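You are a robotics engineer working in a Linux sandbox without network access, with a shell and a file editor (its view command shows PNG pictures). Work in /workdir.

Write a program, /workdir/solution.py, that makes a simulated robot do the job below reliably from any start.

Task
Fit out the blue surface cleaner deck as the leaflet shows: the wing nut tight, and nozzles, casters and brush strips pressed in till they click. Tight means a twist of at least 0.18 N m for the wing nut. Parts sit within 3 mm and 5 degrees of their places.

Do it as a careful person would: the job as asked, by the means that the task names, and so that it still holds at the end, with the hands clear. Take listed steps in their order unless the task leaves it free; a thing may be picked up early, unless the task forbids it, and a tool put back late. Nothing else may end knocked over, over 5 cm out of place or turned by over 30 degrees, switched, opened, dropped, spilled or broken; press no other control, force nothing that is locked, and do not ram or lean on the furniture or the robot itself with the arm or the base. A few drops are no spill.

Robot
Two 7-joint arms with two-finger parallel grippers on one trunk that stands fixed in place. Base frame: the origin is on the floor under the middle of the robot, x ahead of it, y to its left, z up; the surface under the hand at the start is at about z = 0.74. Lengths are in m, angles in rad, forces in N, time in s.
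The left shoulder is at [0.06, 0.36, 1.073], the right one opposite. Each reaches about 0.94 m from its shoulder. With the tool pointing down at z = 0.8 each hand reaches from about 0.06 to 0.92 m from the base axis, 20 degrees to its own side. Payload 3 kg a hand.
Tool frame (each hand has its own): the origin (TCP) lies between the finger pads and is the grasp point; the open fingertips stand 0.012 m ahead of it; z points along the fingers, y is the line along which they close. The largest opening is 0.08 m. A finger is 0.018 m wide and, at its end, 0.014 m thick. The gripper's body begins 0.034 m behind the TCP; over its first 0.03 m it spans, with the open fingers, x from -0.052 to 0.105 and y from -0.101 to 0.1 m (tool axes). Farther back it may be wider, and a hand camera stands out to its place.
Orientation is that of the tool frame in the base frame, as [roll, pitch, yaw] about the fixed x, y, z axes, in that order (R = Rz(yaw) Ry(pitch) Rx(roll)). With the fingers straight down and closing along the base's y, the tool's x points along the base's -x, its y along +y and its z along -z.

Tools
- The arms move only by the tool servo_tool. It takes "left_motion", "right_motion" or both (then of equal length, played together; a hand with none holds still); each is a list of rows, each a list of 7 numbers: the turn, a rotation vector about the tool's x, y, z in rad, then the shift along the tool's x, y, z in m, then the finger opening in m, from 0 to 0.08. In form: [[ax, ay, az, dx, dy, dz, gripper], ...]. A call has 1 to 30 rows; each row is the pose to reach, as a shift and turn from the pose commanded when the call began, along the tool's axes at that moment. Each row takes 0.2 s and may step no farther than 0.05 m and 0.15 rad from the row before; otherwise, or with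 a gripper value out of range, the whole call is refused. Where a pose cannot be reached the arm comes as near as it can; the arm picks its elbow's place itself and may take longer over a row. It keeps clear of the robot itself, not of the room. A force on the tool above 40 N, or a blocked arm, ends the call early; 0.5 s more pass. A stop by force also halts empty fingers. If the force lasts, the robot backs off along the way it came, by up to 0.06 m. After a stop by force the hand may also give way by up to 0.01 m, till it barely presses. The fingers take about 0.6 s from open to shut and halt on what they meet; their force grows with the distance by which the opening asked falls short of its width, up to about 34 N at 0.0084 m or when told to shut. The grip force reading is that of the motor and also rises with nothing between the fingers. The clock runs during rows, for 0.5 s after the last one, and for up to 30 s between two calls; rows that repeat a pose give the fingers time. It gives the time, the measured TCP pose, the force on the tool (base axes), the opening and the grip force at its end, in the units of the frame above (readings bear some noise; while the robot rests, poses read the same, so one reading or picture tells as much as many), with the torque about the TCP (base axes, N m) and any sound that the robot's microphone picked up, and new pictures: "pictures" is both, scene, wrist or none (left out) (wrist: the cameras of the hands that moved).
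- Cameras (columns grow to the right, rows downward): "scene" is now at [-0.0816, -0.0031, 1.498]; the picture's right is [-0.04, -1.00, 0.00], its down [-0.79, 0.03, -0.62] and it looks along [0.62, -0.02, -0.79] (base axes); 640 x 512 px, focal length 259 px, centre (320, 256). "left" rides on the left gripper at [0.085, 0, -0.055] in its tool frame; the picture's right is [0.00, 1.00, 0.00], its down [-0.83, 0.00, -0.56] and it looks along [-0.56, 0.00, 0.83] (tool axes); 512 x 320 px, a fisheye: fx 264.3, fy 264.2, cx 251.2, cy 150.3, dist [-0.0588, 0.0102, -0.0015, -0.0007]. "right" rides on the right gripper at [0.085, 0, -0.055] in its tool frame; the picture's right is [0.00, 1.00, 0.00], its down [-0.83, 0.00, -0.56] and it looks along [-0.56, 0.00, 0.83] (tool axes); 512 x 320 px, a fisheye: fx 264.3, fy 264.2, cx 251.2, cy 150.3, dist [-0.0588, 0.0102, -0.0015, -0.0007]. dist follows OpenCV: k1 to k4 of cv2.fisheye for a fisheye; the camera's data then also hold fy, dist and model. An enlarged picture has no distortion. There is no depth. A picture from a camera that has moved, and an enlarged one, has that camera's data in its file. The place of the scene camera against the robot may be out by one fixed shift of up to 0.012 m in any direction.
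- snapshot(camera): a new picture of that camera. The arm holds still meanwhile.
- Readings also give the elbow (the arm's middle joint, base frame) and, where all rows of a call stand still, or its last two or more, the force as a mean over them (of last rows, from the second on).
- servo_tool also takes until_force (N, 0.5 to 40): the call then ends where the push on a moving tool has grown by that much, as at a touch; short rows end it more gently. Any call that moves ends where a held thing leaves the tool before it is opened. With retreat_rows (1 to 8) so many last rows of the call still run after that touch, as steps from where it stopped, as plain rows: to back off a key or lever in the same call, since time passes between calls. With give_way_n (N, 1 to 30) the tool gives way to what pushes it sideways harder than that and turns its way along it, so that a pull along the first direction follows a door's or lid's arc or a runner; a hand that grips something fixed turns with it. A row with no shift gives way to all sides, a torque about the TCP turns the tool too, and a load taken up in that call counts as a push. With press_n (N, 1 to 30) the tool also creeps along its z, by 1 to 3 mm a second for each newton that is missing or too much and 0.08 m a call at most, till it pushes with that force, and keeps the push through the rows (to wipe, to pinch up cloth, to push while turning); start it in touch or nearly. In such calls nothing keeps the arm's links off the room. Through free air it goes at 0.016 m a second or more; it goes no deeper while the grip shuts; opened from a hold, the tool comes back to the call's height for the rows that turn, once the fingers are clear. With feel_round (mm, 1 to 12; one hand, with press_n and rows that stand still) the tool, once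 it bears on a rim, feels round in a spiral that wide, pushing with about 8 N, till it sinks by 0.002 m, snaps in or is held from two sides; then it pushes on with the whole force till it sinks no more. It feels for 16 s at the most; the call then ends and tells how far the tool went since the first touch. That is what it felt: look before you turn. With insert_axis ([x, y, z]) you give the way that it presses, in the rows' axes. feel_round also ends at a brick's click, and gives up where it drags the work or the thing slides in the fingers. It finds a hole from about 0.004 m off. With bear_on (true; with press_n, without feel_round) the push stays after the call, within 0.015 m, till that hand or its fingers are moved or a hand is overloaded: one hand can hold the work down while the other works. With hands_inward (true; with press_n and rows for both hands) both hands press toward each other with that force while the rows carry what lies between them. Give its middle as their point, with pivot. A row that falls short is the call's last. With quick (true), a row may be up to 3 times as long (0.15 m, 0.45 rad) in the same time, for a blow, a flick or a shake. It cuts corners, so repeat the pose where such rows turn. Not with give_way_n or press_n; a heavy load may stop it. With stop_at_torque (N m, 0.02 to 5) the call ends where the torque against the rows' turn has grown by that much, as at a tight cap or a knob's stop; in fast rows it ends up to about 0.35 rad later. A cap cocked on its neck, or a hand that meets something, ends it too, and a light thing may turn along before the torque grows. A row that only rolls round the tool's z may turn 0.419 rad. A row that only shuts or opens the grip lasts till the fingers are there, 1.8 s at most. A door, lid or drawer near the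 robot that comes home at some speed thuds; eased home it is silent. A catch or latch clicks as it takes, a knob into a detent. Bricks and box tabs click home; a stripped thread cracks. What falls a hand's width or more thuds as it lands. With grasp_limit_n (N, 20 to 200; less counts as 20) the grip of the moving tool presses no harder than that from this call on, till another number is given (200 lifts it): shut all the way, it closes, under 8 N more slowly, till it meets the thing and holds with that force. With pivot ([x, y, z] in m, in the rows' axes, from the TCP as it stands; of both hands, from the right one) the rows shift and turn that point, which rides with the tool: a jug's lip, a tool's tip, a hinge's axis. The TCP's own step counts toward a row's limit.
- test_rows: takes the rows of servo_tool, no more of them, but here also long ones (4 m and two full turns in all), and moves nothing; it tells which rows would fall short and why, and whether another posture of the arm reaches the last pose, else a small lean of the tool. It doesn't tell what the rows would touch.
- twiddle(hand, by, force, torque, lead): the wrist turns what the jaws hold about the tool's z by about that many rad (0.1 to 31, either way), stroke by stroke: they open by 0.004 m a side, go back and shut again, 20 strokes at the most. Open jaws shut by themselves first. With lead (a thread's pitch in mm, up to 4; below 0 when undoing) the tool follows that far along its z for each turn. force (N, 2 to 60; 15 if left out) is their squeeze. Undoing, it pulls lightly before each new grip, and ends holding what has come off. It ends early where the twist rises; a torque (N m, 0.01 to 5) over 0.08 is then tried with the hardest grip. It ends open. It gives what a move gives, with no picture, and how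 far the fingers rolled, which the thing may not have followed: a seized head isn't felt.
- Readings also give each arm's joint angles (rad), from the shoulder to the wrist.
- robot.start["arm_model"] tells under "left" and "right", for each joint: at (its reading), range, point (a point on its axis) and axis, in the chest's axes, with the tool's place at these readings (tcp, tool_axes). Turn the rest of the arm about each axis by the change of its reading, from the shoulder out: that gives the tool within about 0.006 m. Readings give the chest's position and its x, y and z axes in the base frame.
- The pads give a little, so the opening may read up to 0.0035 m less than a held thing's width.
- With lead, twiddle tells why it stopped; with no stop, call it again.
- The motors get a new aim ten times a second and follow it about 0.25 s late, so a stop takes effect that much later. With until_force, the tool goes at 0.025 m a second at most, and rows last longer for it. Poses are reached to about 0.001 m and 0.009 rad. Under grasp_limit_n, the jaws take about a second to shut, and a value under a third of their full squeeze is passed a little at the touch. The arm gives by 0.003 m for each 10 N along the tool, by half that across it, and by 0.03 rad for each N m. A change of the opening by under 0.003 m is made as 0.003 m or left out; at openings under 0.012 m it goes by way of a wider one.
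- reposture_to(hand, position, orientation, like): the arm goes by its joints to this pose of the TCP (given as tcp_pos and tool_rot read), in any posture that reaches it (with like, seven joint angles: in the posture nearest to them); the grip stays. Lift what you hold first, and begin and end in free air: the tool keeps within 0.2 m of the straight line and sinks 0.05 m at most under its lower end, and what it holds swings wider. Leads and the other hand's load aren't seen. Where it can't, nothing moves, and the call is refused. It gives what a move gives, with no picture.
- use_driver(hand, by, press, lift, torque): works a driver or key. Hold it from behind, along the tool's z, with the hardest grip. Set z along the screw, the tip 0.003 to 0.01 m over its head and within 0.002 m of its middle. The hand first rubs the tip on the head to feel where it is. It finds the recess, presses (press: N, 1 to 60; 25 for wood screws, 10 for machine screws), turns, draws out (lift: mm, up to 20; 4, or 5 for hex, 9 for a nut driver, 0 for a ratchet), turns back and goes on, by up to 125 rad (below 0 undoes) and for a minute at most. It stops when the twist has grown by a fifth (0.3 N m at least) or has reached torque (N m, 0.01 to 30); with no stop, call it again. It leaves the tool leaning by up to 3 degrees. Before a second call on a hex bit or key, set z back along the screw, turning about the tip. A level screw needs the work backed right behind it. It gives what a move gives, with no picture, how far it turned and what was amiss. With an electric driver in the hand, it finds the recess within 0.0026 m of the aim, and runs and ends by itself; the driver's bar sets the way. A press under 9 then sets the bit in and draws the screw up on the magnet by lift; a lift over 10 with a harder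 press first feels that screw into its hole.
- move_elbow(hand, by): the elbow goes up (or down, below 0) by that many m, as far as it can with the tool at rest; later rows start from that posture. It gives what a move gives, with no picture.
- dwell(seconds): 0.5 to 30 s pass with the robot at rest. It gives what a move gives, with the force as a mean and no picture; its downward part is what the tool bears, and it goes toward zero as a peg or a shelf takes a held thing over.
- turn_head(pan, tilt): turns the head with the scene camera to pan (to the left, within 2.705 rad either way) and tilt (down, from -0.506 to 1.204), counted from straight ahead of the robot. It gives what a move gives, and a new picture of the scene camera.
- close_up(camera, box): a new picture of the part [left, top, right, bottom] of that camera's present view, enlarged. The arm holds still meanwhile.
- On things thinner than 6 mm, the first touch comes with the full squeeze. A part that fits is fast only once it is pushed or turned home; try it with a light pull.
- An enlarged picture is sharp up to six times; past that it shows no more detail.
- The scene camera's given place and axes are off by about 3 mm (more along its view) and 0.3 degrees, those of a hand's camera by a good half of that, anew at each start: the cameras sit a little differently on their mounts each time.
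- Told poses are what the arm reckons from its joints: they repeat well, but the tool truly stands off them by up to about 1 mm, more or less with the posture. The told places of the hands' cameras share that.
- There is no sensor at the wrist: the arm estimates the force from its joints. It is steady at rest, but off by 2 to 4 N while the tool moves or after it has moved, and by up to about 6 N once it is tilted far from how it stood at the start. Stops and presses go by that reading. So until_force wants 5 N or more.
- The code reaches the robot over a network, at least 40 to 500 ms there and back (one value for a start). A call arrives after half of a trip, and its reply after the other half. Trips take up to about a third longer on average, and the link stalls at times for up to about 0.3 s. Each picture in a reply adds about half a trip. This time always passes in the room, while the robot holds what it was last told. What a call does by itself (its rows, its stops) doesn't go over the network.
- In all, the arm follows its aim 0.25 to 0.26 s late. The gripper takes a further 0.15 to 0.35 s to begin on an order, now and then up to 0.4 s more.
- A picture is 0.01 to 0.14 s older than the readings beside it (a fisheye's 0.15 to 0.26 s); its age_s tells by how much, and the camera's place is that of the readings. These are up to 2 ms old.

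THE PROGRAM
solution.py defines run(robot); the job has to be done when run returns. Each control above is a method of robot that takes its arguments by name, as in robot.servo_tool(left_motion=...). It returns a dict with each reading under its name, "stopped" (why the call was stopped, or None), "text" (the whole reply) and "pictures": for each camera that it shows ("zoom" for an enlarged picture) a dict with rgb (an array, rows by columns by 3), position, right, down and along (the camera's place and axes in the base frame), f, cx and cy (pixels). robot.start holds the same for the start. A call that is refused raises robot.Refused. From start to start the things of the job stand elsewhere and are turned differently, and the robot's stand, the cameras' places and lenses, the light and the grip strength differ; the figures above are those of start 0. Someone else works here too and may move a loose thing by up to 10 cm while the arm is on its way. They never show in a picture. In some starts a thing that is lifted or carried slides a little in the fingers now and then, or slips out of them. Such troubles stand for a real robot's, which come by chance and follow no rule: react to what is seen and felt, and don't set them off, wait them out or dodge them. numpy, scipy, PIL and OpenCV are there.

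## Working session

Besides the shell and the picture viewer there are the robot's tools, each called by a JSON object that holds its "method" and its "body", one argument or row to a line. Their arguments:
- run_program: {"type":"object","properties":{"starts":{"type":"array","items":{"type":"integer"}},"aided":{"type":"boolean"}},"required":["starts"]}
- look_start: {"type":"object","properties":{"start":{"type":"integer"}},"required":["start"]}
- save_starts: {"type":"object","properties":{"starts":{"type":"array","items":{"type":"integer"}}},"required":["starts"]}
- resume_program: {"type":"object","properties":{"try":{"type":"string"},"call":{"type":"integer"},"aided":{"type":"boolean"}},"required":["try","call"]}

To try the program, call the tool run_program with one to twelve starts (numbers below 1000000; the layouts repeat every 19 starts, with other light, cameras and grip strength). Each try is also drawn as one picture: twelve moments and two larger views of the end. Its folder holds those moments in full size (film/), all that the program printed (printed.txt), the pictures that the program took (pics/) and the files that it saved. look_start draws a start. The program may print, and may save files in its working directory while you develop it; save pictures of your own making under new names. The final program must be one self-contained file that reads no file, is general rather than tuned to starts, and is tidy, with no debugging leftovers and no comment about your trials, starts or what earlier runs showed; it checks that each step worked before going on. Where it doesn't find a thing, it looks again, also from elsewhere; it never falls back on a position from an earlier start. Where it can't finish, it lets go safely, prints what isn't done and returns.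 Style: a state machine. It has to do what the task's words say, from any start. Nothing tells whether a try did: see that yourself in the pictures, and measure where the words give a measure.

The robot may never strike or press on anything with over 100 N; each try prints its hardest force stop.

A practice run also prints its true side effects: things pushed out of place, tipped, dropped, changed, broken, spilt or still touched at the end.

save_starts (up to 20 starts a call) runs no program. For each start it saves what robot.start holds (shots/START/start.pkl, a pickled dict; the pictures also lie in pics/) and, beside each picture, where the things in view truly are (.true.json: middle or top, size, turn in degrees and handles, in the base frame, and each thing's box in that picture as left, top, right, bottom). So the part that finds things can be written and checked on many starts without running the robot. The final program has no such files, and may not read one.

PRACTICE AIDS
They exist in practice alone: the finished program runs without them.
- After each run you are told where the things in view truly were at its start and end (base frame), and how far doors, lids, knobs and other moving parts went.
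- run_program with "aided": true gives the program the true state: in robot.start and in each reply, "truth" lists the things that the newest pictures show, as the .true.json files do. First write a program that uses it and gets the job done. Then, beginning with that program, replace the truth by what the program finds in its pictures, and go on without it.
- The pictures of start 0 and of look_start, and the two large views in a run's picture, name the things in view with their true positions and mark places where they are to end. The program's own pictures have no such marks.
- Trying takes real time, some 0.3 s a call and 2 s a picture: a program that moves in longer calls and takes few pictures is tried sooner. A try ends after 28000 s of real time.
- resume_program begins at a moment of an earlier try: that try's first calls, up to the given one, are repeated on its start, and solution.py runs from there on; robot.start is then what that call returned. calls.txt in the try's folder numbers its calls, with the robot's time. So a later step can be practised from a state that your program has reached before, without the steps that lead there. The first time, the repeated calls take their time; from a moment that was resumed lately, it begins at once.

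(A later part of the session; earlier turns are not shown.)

```bash
cd /workdir; cat dev/p3_more.py dev/p4_arm.py
```

```text
# ---------------------------------------------------------------- telling things by colour and outline

def resting(shape, down):
    """The shape as it rests on the side that faces about that way, with its lowest point at z = 0."""
    planes = ConvexHull(shape.corners).equations
    climb = planes[:, :3] @ unit(down)
    depth = -(planes[:, :3] @ shape.cloud.mean(axis=0) + planes[:, 3])
    pose = swing(planes[(climb / depth).argmax(), :3], -Z)
    return shift(z=-carry(pose, shape.corners)[:, 2].min()) @ pose


def look_up(maps, layers, pixels):
    """Values from maps that have an empty border of one pixel."""
    at = np.clip(np.round(pixels).astype(int) + 1, 0, np.array(maps.shape[:0:-1]) - 1)
    return maps[layers, at[..., 1], at[..., 0]]


class Looks:
    """How a kind of thing shows: a patch of colour with an area in a range (mm2) round a mark.

    It rests on one of the sides that are listed, the likely ones first; None stands for its stem in a hole.
    It looks the same again after a turn by period.  Grain is the size of the finest detail that tells,
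    and least is the merit from which on a fit counts.
    """

    def __init__(self, kind, colour, mark, areas, sides, grain, least, period=360):
        self.shape, self.colour, self.mark, self.least = SHAPES[kind], colour, np.array(mark) * MM, least
        self.areas, self.grain, self.period = np.array(areas) * MM ** 2, grain * MM, period * DEG
        self.rests = [[np.eye(4) if down is None else resting(self.shape, down) for down in group] for group in sides]

    def paint_share(self, pose, view):
        """How much of the thing's paint shows where it should, and how many spots of it should show."""
        spots = carry(pose, self.shape.paint[~self.shape.hidden(self.shape.paint, carry(inverse(pose), view.eye))])
        pixels = np.round(view.project(spots[view.shows(spots, self.shape)])).astype(int)
        near = cv2.dilate(view.masks[self.colour].astype(np.uint8), np.ones((3, 3)))
        return near[pixels[:, 1], pixels[:, 0]].sum() / max(len(pixels), 1), len(pixels)

    def evidence(self, view, grain):
        """Maps of where an edge of each of eight directions, or else the paint, lies within grain pixels."""
        dx, dy = view.slope(grain / 3)
        most = (dx * dx + dy * dy).argmax(axis=2)[..., None]
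        dx, dy = (np.take_along_axis(d, most, axis=2)[..., 0] for d in (dx, dy))
        steep, way = np.hypot(dx, dy), np.arctan2(dy, dx)
        maps = [np.minimum(steep / 22, 1) * (steep > 8) * (np.abs(np.cos(way - k * np.pi / 8)) > 0.93) for k in range(8)]
        reach = cv2.getStructuringElement(cv2.MORPH_ELLIPSE, (2 * int(grain / 2) + 1,) * 2)
        maps = [cv2.dilate(m.astype(np.float32), reach) for m in maps] + [view.masks[self.colour]]
        return np.pad(np.array(maps, np.float32) * ~view.covered(self.shape), ((0, 0), (1, 1), (1, 1)))

    def witnesses(self, view, pose):
        """Points on the thing's edges and paint that face the view, the map of evidence for each, and its weight."""
        shape, eye = self.shape, carry(inverse(pose), view.eye)
        shown, paint = shape.visible(eye), shape.paint[~shape.hidden(shape.paint, eye)]
        shown = shown[::len(shown) // 150 + 1]
        points = carry(pose, shape.points[shown])
        along = view.project(points + shape.along[shown] @ pose[:3, :3].T * 1e-4) - view.project(points)
        ways = np.round(np.arctan2(along[:, 1], along[:, 0]) * 8 / np.pi + 4).astype(int) % 8
        counts = [len(shown), len(paint)]
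        return (np.vstack([points, carry(pose, paint)]), np.append(ways, np.full(len(paint), 8)),
                np.repeat([2, 1] / np.maximum(counts, 1), counts))

    def guesses(self, view, pixel, floor, rests, slack):
        """Poses on that floor with the mark within slack of the pixel, the most promising first."""
        shape, found = self.shape, []
        scale = view.scale(view.on_level(pixel, floor))
        grain = max(self.grain * scale, 2)
        maps = self.evidence(view, grain)
        steps = np.arange(-np.ceil(slack * scale / grain), np.ceil(slack * scale / grain) + 1) * grain
        shifts = cuboid(steps, steps, (0,))[:, :2]
        turns = int(self.period * norm(shape.corners - self.mark).max() * scale / grain / 1.5) + 1
        for rest, yaw in itertools.product(rests, np.arange(turns) * self.period / turns):
            pose = shift(z=floor) @ turn(Z, yaw) @ rest
            mark = carry(pose, self.mark)
            pose = shift(*view.on_level(pixel, mark[2]) - mark) @ pose
            points, layers, weights = self.witnesses(view, pose)
            merit = look_up(maps, layers, view.project(points) + shifts[:, None]) @ weights
            pose = shift(*view.on_level(pixel + shifts[merit.argmax()], mark[2]) - carry(pose, self.mark)) @ pose
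            found.append((merit.max(), pose))
        return [pose for _, pose in sorted(found, key=lambda guess: -guess[0])]

    def settle(self, guess, views, slack):
        """The fit of a thing that rests on something level, and its merit."""
        reaches = [reach for reach in (24, 12, 6, 3, 1.5, 0.8) if 0.3 * self.grain <= reach * MM <= 1.5 * slack]
        tilt = 0.3 * MM / self.shape.radius
        fit = Fit(self.shape, guess, views, [tilt, tilt, slack / self.shape.radius, slack, slack, 0.2 * MM], reaches)
        paint = max(self.paint_share(fit.pose, view)[0] for view in views)
        fit.merit = fit.score * min(0.6 + 0.6 * paint, 1) * min(fit.seen / 0.5, 1)
        return fit

    def polish(self, fit, views):
        """Tries for a better fit from the pose found, and from slightly turned ones."""
        centre = carry(fit.pose, self.shape.centre)
        for way in (0, 1, -1):
            guess = turn_about(centre, Z * way * self.grain / self.shape.radius) @ fit.pose
            fit = max(fit, self.settle(guess, views, self.grain), key=lambda fit: fit.merit)
        return fit

    def search(self, view, pixel, floors, slack):
        """The best fit of the thing with its mark within slack of the pixel."""
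        best = None
        for rests in self.rests:
            for floor in floors:
                tried = []
                for guess in self.guesses(view, pixel, floor, rests, slack):
                    if len(tried) < 3 or len(tried) < 6 and all(gap_between(guess, other)[1] > 0.3 for other in tried):
                        tried.append(guess)
                fit = max((self.settle(guess, [view], 2 * self.grain) for guess in tried), key=lambda fit: fit.merit)
                fit = self.polish(fit, [view])
                best = fit if best is None or fit.merit > best.merit else best
            if best.merit > 0.55:
                break
        return best

    def in_grip(self, views, tool, held):
        """The fit of a thing that was last known at held in the tool's frame, and may have slid between the pads."""
        shape, leeway, grain = self.shape, [0.03, 0.1, 0.05, 3 * MM, 0.5 * MM, 3 * MM], 0.6 * self.grain
        first = best = Fit(shape, tool @ held, views, leeway, (3, 1.5, 0.8, 0.6), tool)
        steps = np.arange(-7, 8) * grain
        shifts = cuboid(steps, (0,), steps) @ tool[:3, :3].T
        for spins_tried in ((0,), (-15, 15, -30, 30))[:1 + (shape.radius < 0.06)]:
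            if best.score > 0.62:
                break
            maps, found = [self.evidence(view, grain * view.scale(tool[:3, 3])) for view in views], []
            for pitch, spin in itertools.product(np.arange(-16, 17) * grain / shape.radius, spins_tried):
                pose, votes = tool @ turn(Y, pitch) @ held @ turn(Z, spin * DEG), 0
                for view, evidence in zip(views, maps):
                    points, layers, weights = self.witnesses(view, pose)
                    pixels = view.project(points + shifts[:, None])
                    votes = votes + look_up(evidence, layers, pixels) @ (weights * view.shows(points, shape))
                found.append((votes.max(), shift(*shifts[votes.argmax()]) @ pose))
            guesses = [pose for _, pose in sorted(found, key=lambda guess: -guess[0])[:20]]
            guesses += [tool @ shift(*slid) @ held for slid in cuboid(steps[1::2], (0,), steps[1::2]) if 0 in spins_tried]
            for guess in guesses:
                fit = Fit(shape, guess, views, leeway, (2, 1.5, 0.8, 0.6), tool)
                if fit.score * min(fit.seen / max(first.seen, 0.01), 1) > best.score + (0.1 if best is first else 0):
                    best = fit
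        return best

    def spill(self, pose, view):
        """How much of the thing's surroundings has its colour too."""
        around = view.outline(self.shape, pose, 3 * self.grain) & ~view.outline(self.shape, pose, self.grain)
        around &= ~view.covered(self.shape)
        return view.masks[self.colour][around].sum() / max(around.sum(), 1)


LOOKS = {kind: Looks(kind, *rest) for kind, *rest in (
    ("bearing", "red", (0, 0, 9), (25, 600), [[-Z]], 2, 0.38, 0),
    ("caster", "red", (5, 0, 31), (150, 3000), [[Y, -Y], [None, X, -X]], 2.5, 0.39),
    ("nozzle", "green", (0, 0, 7), (50, 1000), [[X], [None, Z, X - Z / 2]], 2, 0.39),
    ("nut", "brass", (0, 0, 9), (25, 900), [[Y, Y + X / 3, Y - X / 3], [-Z, Z]], 2, 0.39),
    ("bar", "brass", (92, 0, 12), (25, 700), [[-Z], [Z, Y]], 3, 0.31),
    ("strip", "black", (115, 0, 16), (500, 16000), [[-Z], [Z, X, -X]], 4, 0.75),
    ("block", "wood", (0, 0, 22), (6000, 45000), [[-Z]], 5, 0.5, 180),
    ("deck", "blue", (0, 0, 55), (30000, 120000), [[-Z]], 4, 0.3, 90),
    ("leaflet", "white", (78, 0, 135), (40000, 300000), [[None]], 10, 0.5))}


# ---------------------------------------------------------------- an arm's joints

def spins(axis, angles):
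    skew = np.cross(np.eye(3), axis)
    angles = np.asarray(angles)[..., None, None]
    return np.eye(3) + np.sin(angles) * skew + (1 - np.cos(angles)) * (skew @ skew)


def spun(rots, vectors):
    return (rots @ vectors[..., None])[..., 0]


def angle_about(axis, a, b):
    """The turn about the axis that brings a nearest to b."""
    return np.arctan2(np.cross(a, b) @ axis, np.sum(a * b, axis=-1) - (a @ axis) * (b @ axis))


def two_turns(outer, inner, a, b):
    """Both pairs of angles, along a new first axis, that take a to b about two axes at right angles."""
    along_outer, along_inner = b @ outer, a @ inner
    rest = np.sum(b * b, axis=-1) - along_outer ** 2 - along_inner ** 2
    rest = np.sqrt(np.where(rest > 0, rest, np.nan))
    between = (along_outer[..., None] * outer + along_inner[..., None] * inner
               + np.stack([rest, -rest])[..., None] * np.cross(outer, inner))
    return angle_about(outer, between, b), angle_about(inner, a, between)


class Arm:
    """Kinematics of one arm, in the base frame."""

    def __init__(self, start, hand):
        model = start["arm_model"][hand]
        chest = frame(np.transpose(start["chest axes"]), start["chest position"])
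        self.zero, self.range = np.array(model["at"]), np.array(model["range"])
        self.points, self.axes = carry(chest, model["point"]), unit(np.array(model["axis"]) @ chest[:3, :3].T)
        self.tool = chest @ frame(Rotation.from_matrix(np.transpose(model["tool_axes"])).as_matrix(), model["tcp"])
        self.shoulder, self.elbow, self.wrist = self.points[[1, 3, 5]]
        self.points[6] += self.axes[6] * ((self.wrist - self.points[6]) @ self.axes[6])
        self.side = np.sign(self.shoulder[1])

    def motion(self, joint, change):
        pose = np.zeros(np.shape(change) + (4, 4))
        pose[..., :3, :3] = spins(self.axes[joint], change)
        pose[..., :3, 3] = self.points[joint] - pose[..., :3, :3] @ self.points[joint]
        pose[..., 3, 3] = 1
        return pose

    def chain(self, joints):
        """For postures of any leading shape: a point on each joint's axis, the axes, and the tool's pose."""
        pose, points, axes = np.eye(4), [], []
        for k in range(7):
            pose = pose @ self.motion(k, joints[..., k] - self.zero[k])
            points.append(pose[..., :3, :3] @ self.points[k] + pose[..., :3, 3])
            axes.append(pose[..., :3, :3] @ self.axes[k])
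        return np.stack(points, axis=-2), np.stack(axes, axis=-2), pose @ self.tool

    def room(self, joints):
        """The least distance of any joint from its stop; a stretched elbow and a wrist bent back count as stops."""
        room = np.minimum(joints - self.range[:, 0], self.range[:, 1] - joints).min(axis=-1)
        return np.min([room, joints[..., 3] - 0.55, joints[..., 5] + 0.15], axis=0)

    def postures(self, pose, margin=0.12, count=96):
        """All postures that reach the pose, one family for each of count angles of the last joint."""
        last = np.linspace(*self.range[6], count) - self.zero[6]
        rest = pose @ inverse(self.tool) @ self.motion(6, -last)
        span = norm(rest[:, :3, :3] @ self.wrist + rest[:, :3, 3] - self.shoulder)
        upper, fore = self.shoulder - self.elbow, self.wrist - self.elbow
        cosine = (upper @ upper + fore @ fore - span ** 2) / (2 * norm(upper) * norm(fore))
        near = np.abs(cosine) < 1
        last, rest = last[near], rest[near]
        bend = angle_about(self.axes[3], fore, upper) % (2 * np.pi) - np.arccos(cosine[near])
        from_elbow = spun(spins(self.axes[3], -bend), upper) - fore
        from_hand = spun(inverse(rest), np.append(self.shoulder, 1))[:, :3] - self.wrist
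        roll, tilt = two_turns(self.axes[4], self.axes[5], from_hand, from_elbow)
        lower = spins(self.axes[3], bend) @ spins(self.axes[4], roll) @ spins(self.axes[5], tilt)
        ball = rest[:, :3, :3] @ np.swapaxes(lower, -1, -2)
        aim = ball @ self.axes[2]
        pan, lift = two_turns(self.axes[0], self.axes[1], np.broadcast_to(self.axes[2], aim.shape), aim)
        left = np.swapaxes(spins(self.axes[0], pan) @ spins(self.axes[1], lift), -1, -2) @ ball
        twist = angle_about(self.axes[2], self.axes[1], left @ self.axes[1])
        joints = np.stack(np.broadcast_arrays(pan, lift, twist, bend, roll, tilt, last), axis=-1).reshape(-1, 7)
        joints = joints[np.isfinite(joints).all(axis=1)] + self.zero
        middle = self.range.mean(axis=1)
        joints = (joints - middle + np.pi) % (2 * np.pi) - np.pi + middle
        return joints[self.room(joints) > margin]

    def roll_room(self, joints):
        """How far the last joint can turn the tool on, clockwise as the hand sees it."""
        return self.range[6, 1] - joints[6] if self.axes[6] @ self.tool[:3, 2] > 0 else joints[6] - self.range[6, 0]

    def strain(self, joints):
        """How awkward postures are: near the stops, the elbow low or toward the other arm, the wrist near the trunk."""
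        points = self.chain(joints)[0]
        elbow, wrist = points[..., 3, :] - self.shoulder, points[..., 6, :2]
        crowding = (60 * np.maximum(0.3 - norm(wrist - self.shoulder[:2] * [1, -1]), 0)
                    + 40 * np.maximum(0.2 - norm(wrist - self.shoulder[:2]), 0)
                    + 10 * np.maximum(-0.25 - self.side * wrist[..., 1], 0))
        room = np.minimum(joints - self.range[:, 0], self.range[:, 1] - joints)
        return (np.sum(np.maximum(0.6 - room, 0) ** 2, axis=-1) * 4 + np.maximum(0.9 - joints[..., 3], 0) ** 2 * 8
                + np.maximum(0.4 - joints[..., 5], 0) ** 2 * 4
                + 0.1 * (joints[..., 2] ** 2 + joints[..., 4] ** 2) + 6 * np.maximum(0.1 - elbow[..., 2], 0)
                + 4 * np.maximum(-0.15 - self.side * elbow[..., 1], 0) + crowding)

    def track(self, joints, pose, margin=0.12):
        """The postures that small joint changes lead to from these, and whether they reach the pose."""
        for _ in range(6):
            points, axes, tool = self.chain(joints)
            miss = np.concatenate([pose[:3, 3] - tool[:, :3, 3], 0.3 * rotvec_of(pose @ inverse(tool))], axis=1)
            if np.all(norm(miss) < 0.5 * MM):
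                break
            rates = np.concatenate([np.cross(axes, tool[:, None, :3, 3] - points), 0.3 * axes], axis=2)
            damped = np.swapaxes(rates, 1, 2) @ rates + 1e-4 * np.eye(6)
            joints = joints + np.clip((rates @ np.linalg.solve(damped, miss[..., None]))[..., 0], -0.4, 0.4)
        return joints, (norm(miss) < 2 * MM) & (self.room(joints) > margin)
```

```bash
cd /workdir; cat dev/p5_rig.py dev/p6_room.py
```

```text
# ---------------------------------------------------------------- the robot's controls, in terms of poses

OPEN = 0.08


class Setback(Exception):
    """Something went otherwise than planned."""


def fisheye_pixel(picture, local):
    """Where a hand camera shows a point that is given in its own axes."""
    off = np.arctan2(norm(local[:2]), local[2])
    bent = off * (1 + sum(k * off ** (2 * n + 2) for n, k in enumerate(picture["dist"])))
    return np.array([picture["cx"], picture["cy"]]) + picture["f"] * bent * unit(local[:2])


def pad_shape():
    """The edges of the open finger pads that face the hand camera."""
    pad = (line((8.9, 9.5, -5.7), (8.9, 9.5, 9), X, -Y) + line((8.9, 2, -6.2), (8.9, 8.5, -6.2), X, -Z)
           + line((-8.9, 2, -6.2), (-8.9, 6.5, -6.2), -Z, X))
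    lines = [edge * [1, side, 1] for edge in moved(shift(y=OPEN / MM / 2), pad) for side in (1, -1)]
    return Shape([Solid(cuboid((-9, 9), (-1, 1), (-6, 12)), drawn=False, hides=False)], lines, step=0.5)


class Load:
    """A thing in a hand: the grip, and the width that the fingers read when they took it."""

    def __init__(self, thing, grip, width):
        self.thing, self.grip, self.width = thing, grip, width


class Rig:
    def __init__(self, robot):
        self.robot, self.reading = robot, dict(robot.start)
        self.lenses = robot.start["pictures"]
        self.arms = {hand: Arm(robot.start, hand) for hand in HANDS}
        self.opening = {hand: OPEN for hand in HANDS}
        self.mount = {hand: inverse(self.tool(hand)) @ camera_pose(self.lenses[hand]) for hand in HANDS}
        self.loads, self.clicks = {}, 0

    def call(self, control, **arguments):
        reply = getattr(self.robot, control)(**arguments)
        self.reading.update(reply)
        self.clicks += any(word in line for line in reply["text"].splitlines() if "heard" in line
                           for word in ("snap", "click"))
        for hand, load in self.loads.items():
            if self.width(hand) < min(load.width / 2, 4 * MM):
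                raise Setback(f"the {load.thing.kind} has slipped out of the {hand} hand")
        return reply

    def tool(self, hand):
        return frame(Rotation.from_euler("xyz", self.reading[hand + "_tool_rot"]).as_matrix(),
                     self.reading[hand + "_tcp_pos"])

    def joints(self, hand):
        return np.array(self.reading[hand + "_joint angles"])

    def width(self, hand):
        return self.reading[hand + "_grip_width"]

    def load_pose(self, hand):
        return self.tool(hand) @ inverse(self.loads[hand].grip.pose)

    def screens(self):
        """The hands and their loads, as they hide things from a camera."""
        return ([(hand_shape(self.width(hand)), self.tool(hand)) for hand in HANDS]
                + [(load.thing.shape, self.load_pose(hand)) for hand, load in self.loads.items()])

    def play(self, hand, poses, openings=None, **options):
        """One row for each of these poses."""
        steps = inverse(self.tool(hand)) @ np.array(poses)
        openings = np.clip(np.broadcast_to(self.opening[hand] if openings is None else openings, len(steps)), 0, OPEN)
        self.opening[hand] = openings[-1]
        rows = np.column_stack([rotvec_of(steps), steps[:, :3, 3], openings])
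        return self.call("servo_tool", **{hand + "_motion": rows.tolist()}, **options)

    def glide(self, hand, *goals, step=0.04, rest=1, opening=None, **options):
        """Moves the tool along straight lines through these poses.  Only a touch that is asked for may stop it."""
        path = [self.tool(hand)]
        for goal in goals:
            start = path[-1]
            distance, angle = gap_between(start, goal)
            count = int(max(distance / step, angle / min(0.13, 8 * step))) + 1
            path += [blend(start, goal, (k + 1) / count) for k in range(count)]
        path = path[1:] + path[-1:] * rest
        for first in range(0, len(path), 30):
            if self.play(hand, path[first:first + 30], opening, **options)["stopped"]:
                break
        if not options and 2.5 * MM < gap_between(self.tool(hand), goals[-1])[0] < 0.02:
            self.play(hand, [blend(self.tool(hand), goals[-1], share) for share in (0.5, 1, 1)])
        distance, angle = gap_between(self.tool(hand), goals[-1])
        if not options and (distance > 8 * MM or angle > 5 * DEG):
            raise Setback(f"the {hand} hand did not get where it was sent")
        return distance

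    def stay(self, hand, rows=1, opening=None, **options):
        """Rows that stand still: to work the fingers, or to press."""
        return self.play(hand, [self.tool(hand)] * rows, opening, **options)

    def swing_to(self, hand, pose, joints, most=1.5):
        """Goes to the pose by the joints, in pieces in which none of them turns by more than most."""
        start = self.joints(hand)
        count = int(np.abs(joints - start).max() / most) + 1
        for k in range(1, count + 1):
            like = start + (joints - start) * k / count
            goal = pose if k == count else self.arms[hand].chain(like)[2]
            try:
                reply = self.call("reposture_to", hand=hand, position=goal[:3, 3].tolist(), like=like.tolist(),
                                  orientation=Rotation.from_matrix(goal[:3, :3]).as_euler("xyz").tolist())
            except self.robot.Refused:
                if most > 0.5:
                    return self.swing_to(hand, pose, joints, most / 2)
                self.glide(hand, goal)
            else:
                if reply["stopped"]:
                    raise Setback(f"the {hand} arm was stopped on its way")

    def enlarge(self, camera, middle, half):
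        """An enlarged part of a camera's picture."""
        size = np.array(self.lenses[camera]["rgb"].shape[1::-1])
        half = np.minimum(half, size / 2)
        middle = np.clip(middle, half, size - half)
        box = np.round([*(middle - half), *(middle + half)]).astype(int).tolist()
        return self.call("close_up", camera=camera, box=box)["pictures"]["zoom"]

    def camera(self, hand):
        return self.tool(hand) @ self.mount[hand]

    def look(self, hand, point, radius):
        """A view of all within that radius of the point."""
        camera, lens = self.camera(hand), self.lenses[hand]
        local = carry(inverse(camera), point)
        half = np.clip(lens["f"] * np.arctan(radius / norm(local)), 30, 165)
        return View(self.enlarge(hand, fisheye_pixel(lens, local), np.array([half, 0.625 * half])), camera)

    def calibrate(self, hand):
        """Finds how the hand camera truly sits, from where it shows the open finger pads."""
        views = []
        for side in (-1, 1):
            local = carry(inverse(self.mount[hand]), [0, side * (OPEN / 2 + 4 * MM), 0])
            picture = dict(self.enlarge(hand, fisheye_pixel(self.lenses[hand], local), np.array([45, 45])))
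            rgb = np.asarray(picture["rgb"], float)
            picture["rgb"] = 3 * np.minimum(rgb, 2.2 * np.percentile(rgb.mean(axis=2), 6) + 15)
            views.append(View(picture, self.mount[hand]))
        fit = Fit(pad_shape(), np.eye(4), views, [3 * MM] * 6, (7, 4, 2, 1, 0.5))
        self.mount[hand] = inverse(fit.pose) @ self.mount[hand]


# ---------------------------------------------------------------- keeping clear of things

# Boxes in the tool frame, in mm: x from, to; y from, to; z from, to; the margin to keep.  The hand is the
# same on both sides of y = 0.  The first three are a finger, whose y counts from the face of its pad.
HAND_BOXES = MM * np.array([(-9, 9, 0, 14.5, -6.2, 12.2, 0.9), (-10, 10, 0, 21, -15, -6, 1.5),
                            (-10.5, 10.5, 0, 26.5, -35, -15, 1.5), (-21, 21, 0, 101, -110, -34, 4),
                            (-32, 32, 0, 101, -110, -70, 5), (-53, -20, 0, 17, -100, -44, 5),
                            (76, 99, 0, 13, -85, -50, 5), (95, 112, 0, 13, -85, -60, 5),
                            (20, 90, 0, 13, -100, -72, 5), (-62, 62, 0, 62, -155, -107, 8),
                            (-48, 48, 0, 48, -250, -107, 8)])
MARGINS = HAND_BOXES[:, 6]
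LINK_RADIUS = 0.075


def hand_boxes(opening, shut=None):
    """Low and high corners of the hand's boxes; the fingers fill their way from opening to shut."""
    low, high = HAND_BOXES[:, 0:6:2].copy(), HAND_BOXES[:, 1:6:2].copy()
    low[:3, 1] += (opening if shut is None else shut) / 2
    high[:3, 1] += opening / 2
    return low, high


def hand_corners(opening):
    low, high = hand_boxes(opening)
    picks = cuboid((0, 1), (0, 1), (0, 1))
    corners = low[:, None] + picks * (high - low)[:, None]
    return np.concatenate([corners, corners * [1, -1, 1]], axis=1)


@functools.lru_cache(maxsize=64)
def hand_cloud(opening_mm):
    """Points on the hand's surface, in the tool frame."""
    clouds = []
    for k, (low, high) in enumerate(zip(*hand_boxes(opening_mm * MM))):
        counts = ((high - low) / (3 * MM if k < 3 else 9 * MM)).astype(int) + 2
        grid = cuboid(*(np.linspace(a, b, n) for a, b, n in zip(low, high, counts)))
        clouds.append(grid[np.any((grid == low) | (grid == high), axis=1)])
    cloud = np.concatenate(clouds)
    return np.concatenate([cloud, cloud * [1, -1, 1]])


def hand_gaps(local, opening, shut=None):
    """For each of the hand's boxes, the distance of the nearest of these points of the tool frame; inside, below 0."""
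    local = local[(np.abs(local[:, 0] - 0.025) < 0.11) & (np.abs(local[:, 1]) < 0.125) & (local[:, 2] < 0.035)]
    if not len(local):
        return np.full(len(HAND_BOXES), 0.03)
    local = np.column_stack([local[:, 0], np.abs(local[:, 1]), local[:, 2]]).T.astype(np.float32)
    low, high = (corner.astype(np.float32)[..., None] for corner in hand_boxes(opening, shut))
    low[3:, 1] = -1
    beyond = np.maximum(low - local, local - high)
    outside = np.maximum(beyond, 0)
    return (np.sqrt(np.sum(outside * outside, axis=1)) + np.minimum(beyond.max(axis=1), 0)).min(axis=1)


def hand_shape(opening):
    """The fingers as they hide things from a camera."""
    outline = [(0, 12.2), (13, 12.2), (15, -6), (26.5, -24), (26.5, -36), (0, -36)]
    fingers = [[(x, side * (y + opening / MM / 2), z) for x in (-9.6, 9.6) for y, z in outline] for side in (-1, 1)]
    body = cuboid((-21, 21), (-101, 101), (-110, -35))
    return Screen([Solid(corners) for corners in fingers + [body]])


def link_points(arm, joints):
    """Middles of balls that cover an arm from its shoulder to its wrist."""
    points = arm.chain(joints)[0][..., [1, 2, 3, 5, 6], :]
    shares = np.array([0.25, 0.5, 0.75, 1.0])[:, None, None]
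    between = points[..., None, :-1, :] * (1 - shares) + points[..., None, 1:, :] * shares
    return between.reshape(*points.shape[:-2], -1, 3)


class Thing:
    def __init__(self, kind, pose):
        self.kind, self.shape, self.pose, self.fitted = kind, SHAPES[kind], pose, False

    @property
    def centre(self):
        return carry(self.pose, self.shape.centre)

    def cloud(self):
        return carry(self.pose, self.shape.cloud)


class Room:
    """What a hand, its load and its arm have to keep clear of."""

    def __init__(self, table, clouds):
        self.table = table
        self.cloud = np.concatenate([np.empty((0, 3)), *clouds])
        self.tree, self.columns = cKDTree(self.cloud), self.cloud.T.astype(np.float32)

    def hand_room(self, tool, opening, shut=None):
        """The least distance between the hand and anything, less the margins."""
        lowest = (hand_corners(opening) @ tool[2, :3]).min(axis=1) + tool[2, 3] - self.table
        back = inverse(tool).astype(np.float32)
        gaps = hand_gaps((back[:3, :3] @ self.columns + back[:3, 3:]).T, opening, shut)
        return (np.minimum(gaps, lowest + 2 * MM * (np.arange(len(gaps)) == 0)) - MARGINS).min()

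    def gap(self, points, most=0.03):
        return min(self.tree.query(points, distance_upper_bound=most)[0].min(), most)

    def arm_clear(self, arm, joints):
        balls = link_points(arm, joints)
        near = self.tree.query(balls, distance_upper_bound=LINK_RADIUS)[0] < LINK_RADIUS
        return ~(near | (balls[..., 2] < self.table + LINK_RADIUS + 0.01)).any(axis=-1)


# ---------------------------------------------------------------- ways to hold the parts

PAD = cuboid((-8.9, 8.9), (0,), (-6.2, 12.2)) * MM


class Grip:
    """The tool's pose in a part's frame.  Only a fitting grip may put the part in its place."""

    def __init__(self, pose, spot, width, cost, fitting):
        self.pose, self.spot, self.width, self.cost, self.fitting = pose, spot, width, cost, fitting

    def moved_to(self, pose):
        return Grip(pose, self.spot, self.width, self.cost, self.fitting)

    @property
    def awkwardness(self):
        """What speaks against fitting the part with this grip."""
        return self.cost + 2 * (tilt_of(self.pose) / (30 * DEG)) ** 2


def grips_at(spot, closings, width, cost, fitting=False, low=-99, high=99, step=15):
    """Grips that close on the spot along these lines, from all sides, with the pads between low and high in z."""
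    grips = []
    for closing in closings:
        first = -Z if abs(closing[2]) < 0.9 else X
        first = unit(first - closing * (first @ closing))
        for pitch in np.arange(0, 360, step) * DEG:
            along = spins(closing, pitch) @ first
            for across in (closing, -closing):
                rot = np.column_stack([np.cross(across, along), across, along])
                heights = PAD @ rot[2] / MM
                tcp = np.array([*spot[:2], np.clip(spot[2], low - heights.min(), high - heights.max())])
                grips.append(Grip(frame(rot, tcp * MM), np.array(spot) * MM, width * MM, cost,
                                  fitting and along[2] < -0.65))
    return grips


def all_round(count):
    return [heading(k * np.pi / count) for k in range(count)]


def strip_grips(angle):
    way = heading(angle * DEG)
    return (grips_at(way * STRIP_RADIUS + 16 * Z, [way], 8, abs(angle) / 8, abs(angle) < 30, low=12)
            + grips_at(way * STRIP_RADIUS + 18 * Z, [Z], 37, 2 + abs(angle) / 20))


GRIPS = {
    "bearing": grips_at((0, 0, 5), all_round(12), 32, 0, True, low=1.2),
    "bar": (grips_at((0, 0, 8), [Y], 26, 0, True, low=1.5)
            + [grip for x in (-50, 50) for grip in grips_at((x, 0, 8), [Y, Z], 12, 2)]),
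    "nut": (grips_at((0, 0, 8), [Y], 15, 0, True, low=4) + grips_at((0, 0, 16), [X], 40, 0.3, True, step=7.5)
            + grips_at((0, 0, 7), [Z], 15, 1.5)),
    "nozzle": (grips_at((0, 0, 7), all_round(6), 21.2, 0, True, low=2)
               + grips_at((0, 0, -7), all_round(6), 9, 0, high=-1.5) + grips_at((0, 0, 0.7), [Z], 27.5, 1.5)),
    "caster": (grips_at((0, 0, 27), [Y], 23.4, 0, True) + grips_at((5, 0, 29), [X], 36, 0.7, True)
               + grips_at((0, 0, -10), all_round(6), 10, 0, high=-1.5) + grips_at((2, 0, 14.5), [Z], 65, 2)
               + [grip for angle in (-45, -22, 22) for grip in grips_at((5, 0, 29), [spins(Y, angle * DEG) @ X], 36, 1.5)]),
    "strip": [grip for angle in (0, -12, 12, -24, 24, -36, 36) for grip in strip_grips(angle)],
}
```

```bash
cd /workdir; cat dev/p7_plan.py
```

```text
# ---------------------------------------------------------------- planning

HOVER = 0.06


def tilt_of(tool):
    return np.arccos(np.clip(-tool[2, 2], -1, 1))


def backed(tool, distance):
    return tool @ shift(z=-distance)


def raised(pose, height):
    return shift(z=height) @ pose


class Visit:
    """A hand at a part: its grip, its pose there, and the pose and posture from which it comes."""

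    def __init__(self, hand, grip, tool, opening, hover, joints, cost):
        self.hand, self.grip, self.tool, self.opening = hand, grip, tool, opening
        self.hover, self.joints, self.cost = hover, joints, cost

    @property
    def part(self):
        return self.tool @ inverse(self.grip.pose)


class Handover:
    def __init__(self, giver, taker, cost):
        self.giver, self.taker, self.cost = giver, taker, cost


class Planner:
    """Finds how one part gets to its seat.  The seats are the poses that count as its place.

    Plans keep some room in reserve, which may be used up once the part is held.
    """

    def __init__(self, pilot, room, kind, seats, rise, held):
        self.arms, self.failed, self.middle = pilot.rig.arms, pilot.failed, pilot.meeting_point()
        self.room, self.kind, self.seats, self.rise = room, kind, seats, rise
        self.shape, self.postures, self.settings = SHAPES[kind], {}, {}
        self.slack, self.margin = (2 * MM, 0.04) if held else (0, 0.14)
        fitting = [grip for grip in GRIPS[kind] if grip.fitting and self.straddles(grip, grip.width + 10 * MM)]
        self.fitting = sorted(fitting, key=lambda grip: grip.awkwardness)

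    def easiest(self, hand, pose):
        """A few of the least strained postures at the pose, and their strains."""
        key = (hand, *np.round(pose[:3].ravel(), 4) + 0.0)
        if key not in self.postures:
            joints = self.arms[hand].postures(pose, self.margin)
            strain = self.arms[hand].strain(joints)
            best = np.argsort(strain)[:12:2]
            self.postures[key] = joints[best], strain[best]
        return self.postures[key]

    def least_strain(self, hand, pose):
        return self.easiest(hand, pose)[1].min(initial=np.inf)

    def posture(self, hand, poses):
        """Strain and posture at the first pose, from which the arm can follow on through the others."""
        arm = self.arms[hand]
        joints, strain = self.easiest(hand, poses[-1])
        if not len(joints) or any(who == hand and alike(poses[0], pose) for who, pose in self.failed):
            return None
        good = self.room.arm_clear(arm, joints)
        for pose in poses[-2::-1]:
            joints, reached = arm.track(joints, pose, self.margin)
            good &= reached
        if not good.any():
            return None
        strain = np.where(good, np.maximum(strain, arm.strain(joints)), np.inf)
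        return strain.min(), joints[strain.argmin()]

    def straddles(self, grip, opening):
        """Whether the pads, and nothing else of the hand, meet the part."""
        local = carry(inverse(grip.pose), self.shape.cloud)
        spot = carry(inverse(grip.pose), grip.spot)
        gaps = hand_gaps(local, opening, grip.width + 1.5 * MM)
        return abs(spot[0]) < 8 * MM and -6 * MM < spot[2] < 10 * MM and gaps[:3].min() > 0 and gaps[3:].min() > 3 * MM

    def picks(self, part, hands=HANDS):
        """The ways to take the part from where it lies, best first."""
        visits, support = [], carry(part, self.shape.corners)[:, 2].min()
        for grip in GRIPS[self.kind]:
            tool = part @ grip.pose
            if tilt_of(tool) > 53 * DEG or abs(tool[2, 1]) > 0.15:
                continue
            spot = carry(part, grip.spot)
            tool = turn_about(spot, rotvec_of(swing(tool[:3, 1], tool[:3, 1] * [1, 1, 0]))) @ tool
            tool = raised(tool, max(support + 1.2 * MM - carry(tool, PAD)[:, 2].min(), 0))
            grip = grip.moved_to(inverse(part) @ tool)
            for play, cost in ((16 * MM, 0), (10 * MM, 0.3), (6 * MM, 1)):
                opening = grip.width + play
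                room = self.room.hand_room(tool, opening, grip.width)
                if room > 0 and self.straddles(grip, opening):
                    break
            else:
                continue
            if not all(self.room.hand_room(backed(tool, back), opening) > 0 for back in (0.015, 0.035, HOVER)):
                continue
            cost += grip.cost + (tilt_of(tool) / (45 * DEG)) ** 2
            for hand in hands:
                found = self.posture(hand, [backed(tool, HOVER), tool])
                if found:
                    visits.append(Visit(hand, grip, tool, opening, backed(tool, HOVER), found[1], cost + found[0]))
        return sorted(visits, key=lambda visit: visit.cost)

    def setting(self, hand, grip, part, rise):
        """The visit that sets the part down from above at that pose, if there is room and reach."""
        tool, opening = part @ grip.pose, min(grip.width + 10 * MM, OPEN)
        key = (hand, grip.width, *np.round(tool[:3].ravel(), 4) + 0.0)
        if key not in self.settings:
            poses = [tool, raised(tool, rise / 2), raised(tool, rise), backed(tool, 0.02), backed(tool, 0.045)]
            clear = all(self.room.hand_room(pose, opening, grip.width) > -self.slack for pose in poses)
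            self.settings[key] = clear and self.posture(hand, [raised(tool, rise), backed(tool, 0.045), tool])
        found = self.settings[key]
        return found and Visit(hand, grip, tool, opening, raised(tool, rise), found[1], found[0] + grip.awkwardness)

    def seating(self, hand, grip):
        """The best way to put the part in its place with this grip."""
        if not grip.fitting:
            return None
        strains = [self.least_strain(hand, seat @ grip.pose) for seat in self.seats]
        visits = (self.setting(hand, grip, self.seats[k], self.rise) for k in np.argsort(strains) if strains[k] < np.inf)
        return next(filter(None, visits), None)

    @staticmethod
    def between_hands(giving, taking):
        """The room that two hands on one part leave each other, as one comes and the other goes."""
        room = np.inf
        for moving, still in ((taking, giving), (giving, taking)):
            cloud = carry(inverse(moving.pose) @ still.pose, hand_cloud(round(still.width / MM)))
            for back in (0, 0.012, 0.03):
                gaps = hand_gaps(cloud + back * Z, moving.width + 9 * MM, moving.width)
                room = min(room, (gaps - MARGINS).min())
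                if room <= 0:
                    return room
        return room

    def meeting(self, giver, giving, taking):
        """Where in free air both arms hold the part at ease."""
        taker = OTHER[giver]
        across = unit((backed(taking.pose, 0.2) - backed(giving.pose, 0.2))[:3, 3])
        down = giving.pose[:3, 2] + taking.pose[:3, 2] + 0.01 * giving.pose[:3, 0]
        down = unit(down - across * (down @ across))
        side = self.arms[taker].side * Y
        level = frame(np.column_stack([side, -Z, np.cross(side, -Z)]) @ np.array([across, down, np.cross(across, down)]))
        level = level @ shift(*-(giving.spot + taking.spot) / 2)
        best = None
        for roll, pitch, yaw in itertools.product((0, -25, 25), (0, -25, -50), (0, -35, 35)):
            part = shift(*self.middle) @ turn(Z, yaw * DEG) @ turn(X, roll * DEG) @ turn(Y, pitch * DEG) @ level
            give, take = part @ giving.pose, part @ taking.pose
            gives = self.posture(giver, [give, backed(give, HOVER), give])
            if not gives or (best and gives[0] >= best.cost):
                continue
            takes = self.posture(taker, [backed(take, HOVER), take])
            if not takes or (best and gives[0] + takes[0] >= best.cost):
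                continue
            apart = cKDTree(link_points(self.arms[giver], gives[1])).query(link_points(self.arms[taker], takes[1]))[0]
            if apart.min() > 2.4 * LINK_RADIUS and min(self.room.hand_room(tool, OPEN) for tool in (give, take)) > 0.015:
                best = Handover(Visit(giver, giving, give, giving.width + 9 * MM, give, gives[1], 0),
                                Visit(taker, taking, take, taking.width + 12 * MM, backed(take, HOVER), takes[1], 0),
                                gives[0] + takes[0])
                if best.cost < 0.6:
                    break
        return best

    def handover(self, hand, grip, limit=np.inf):
        """The best way to pass the part to the other hand, in a grip with which that can seat it."""
        options = []
        for taking in self.fitting:
            if taking.awkwardness + 1.5 >= limit or (options and taking.awkwardness + 1.5 > min(options)[0]):
                break
            seating = self.seating(OTHER[hand], taking)
            room = self.between_hands(grip, taking) if seating and seating.cost + 1.5 < limit else -1
            if room > -self.slack:
                options.append((seating.cost + 1.5 + max(1 - room / (2 * MM), 0), len(options), taking))
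        best = None
        for cost, _, taking in sorted(options)[:4]:
            if cost >= limit:
                break
            meeting = self.meeting(hand, grip, taking)
            if meeting and cost + meeting.cost / 2 < limit:
                best, limit = meeting, cost + meeting.cost / 2
                best.cost = limit
        return best

    def onward(self, hand, grip, limit=np.inf):
        """What a hand that holds the part should do with it: seat it or hand it over."""
        seating = self.seating(hand, grip)
        if seating and seating.cost < limit:
            return self.handover(hand, grip, seating.cost - 1) or seating
        return self.handover(hand, grip, limit)

    def best_pick(self, picks, limit=12):
        """The pick that leads to the seat in the easiest way, with the cost of all that."""
        best = None
        for pick in picks:
            onward = pick.cost < limit and self.onward(pick.hand, pick.grip, limit - pick.cost)
            if onward:
                best, limit = pick, pick.cost + onward.cost
        return best, limit

    def tight_grip(self, part, grip, knobs):
        """The grip turned and slid by five knobs from -1 to 1 and centred on the part: its room, pose and opening."""
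        cloud, spot = carry(part, self.shape.cloud), carry(part, grip.spot)
        yaw, pitch, roll = knobs[:3] * [12, 10, 8] * DEG
        rot = (turn(Z, yaw) @ part @ grip.pose @ turn(Y, pitch) @ turn(X, roll))[:3, :3]
        tool = frame(rot, spot - rot @ [7.5 * knobs[3], 0, 2.5 + 7.5 * knobs[4]] * MM)
        tips = carry(tool, hand_corners(grip.width + 8 * MM)[0])[:, 2].min()
        tool = raised(tool, max(cloud[:, 2].min() + 1.2 * MM - tips, 0))
        local = carry(inverse(tool), cloud)
        between = local[(np.abs(local[:, 0]) < 10 * MM) & (np.abs(local[:, 2] + 11 * MM) < 24 * MM), 1]
        spot = carry(inverse(tool), spot)
        if not len(between) or np.ptp(between) > grip.width + 8 * MM or abs(spot[0]) > 8 * MM or spot[2] > 10.5 * MM:
            return -1, tool, OPEN
        tool, opening = tool @ shift(y=(between.max() + between.min()) / 2), np.ptp(between) + 5 * MM
        own = hand_gaps(carry(inverse(tool), cloud), opening)[3:].min() - 2 * MM
        return min(own, *(self.room.hand_room(backed(tool, back), opening, grip.width) for back in (0, 0.02))), tool, opening

    def tight_picks(self, part):
        """Less sure ways to take a part from a tight place, those with the most room first."""
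        starts, visits, chance = [], [], np.random.default_rng(0)
        for grip in GRIPS[self.kind]:
            tool = part @ grip.pose
            if tilt_of(tool) < 55 * DEG and abs(tool[2, 1]) < 0.15 and min(self.least_strain(hand, tool) for hand in HANDS) < 9:
                for knobs in cuboid((0,), (-0.9, 0, 0.9), (0.7,)):
                    knobs = np.append([0, 0], knobs)
                    starts.append((self.tight_grip(part, grip, knobs)[0], grip, knobs))
        for room, grip, knobs in sorted(starts, key=lambda start: -start[0])[:16]:
            for spread in np.linspace(0.8, 0.1, 60):
                trial = np.clip(knobs + spread * chance.standard_normal(5) * (chance.random(5) < 0.6), -1, 1)
                room, knobs = max((room, knobs), (self.tight_grip(part, grip, trial)[0], trial), key=lambda pair: pair[0])
            _, tool, opening = self.tight_grip(part, grip, knobs)
            if room > 0 and all(self.room.hand_room(backed(tool, back), opening) > 0 for back in (0.04, HOVER)):
                grip = Grip(inverse(part) @ tool, grip.spot, grip.width, grip.cost, False)
                for hand in HANDS:
                    found = self.posture(hand, [backed(tool, HOVER), tool])
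                    if found:
                        cost = found[0] + grip.cost + max(8 - 2 * room / MM, 0)
                        visits.append(Visit(hand, grip, tool, opening, backed(tool, HOVER), found[1], cost))
        return sorted(visits, key=lambda visit: visit.cost)

    def layings(self, hand, grip, lay, spots):
        """The ways to put the part down with much room round it: as it lay before, or else with the hand upright."""
        for rest, least, spot in itertools.product((lay, DOWN @ inverse(grip.pose)), (0.029, 0.012), spots):
            visits = []
            for yaw in np.arange(12) * 30 * DEG if tilt_of(rest @ grip.pose) < 66 * DEG else ():
                part = turn(Z, yaw) @ rest
                tips = carry(part @ grip.pose, hand_corners(grip.width + 10 * MM)[0])[:, 2].min()
                lowest = min(carry(part, self.shape.corners)[:, 2].min(), tips - MM)
                part = shift(*spot - [*carry(part, self.shape.centre)[:2], lowest]) @ part
                if self.room.gap(carry(part, self.shape.cloud[::5])) > least:
                    visits.append(self.setting(hand, grip, part, 0.05))
            yield from sorted(filter(None, visits), key=lambda visit: visit.cost)[:2]
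```

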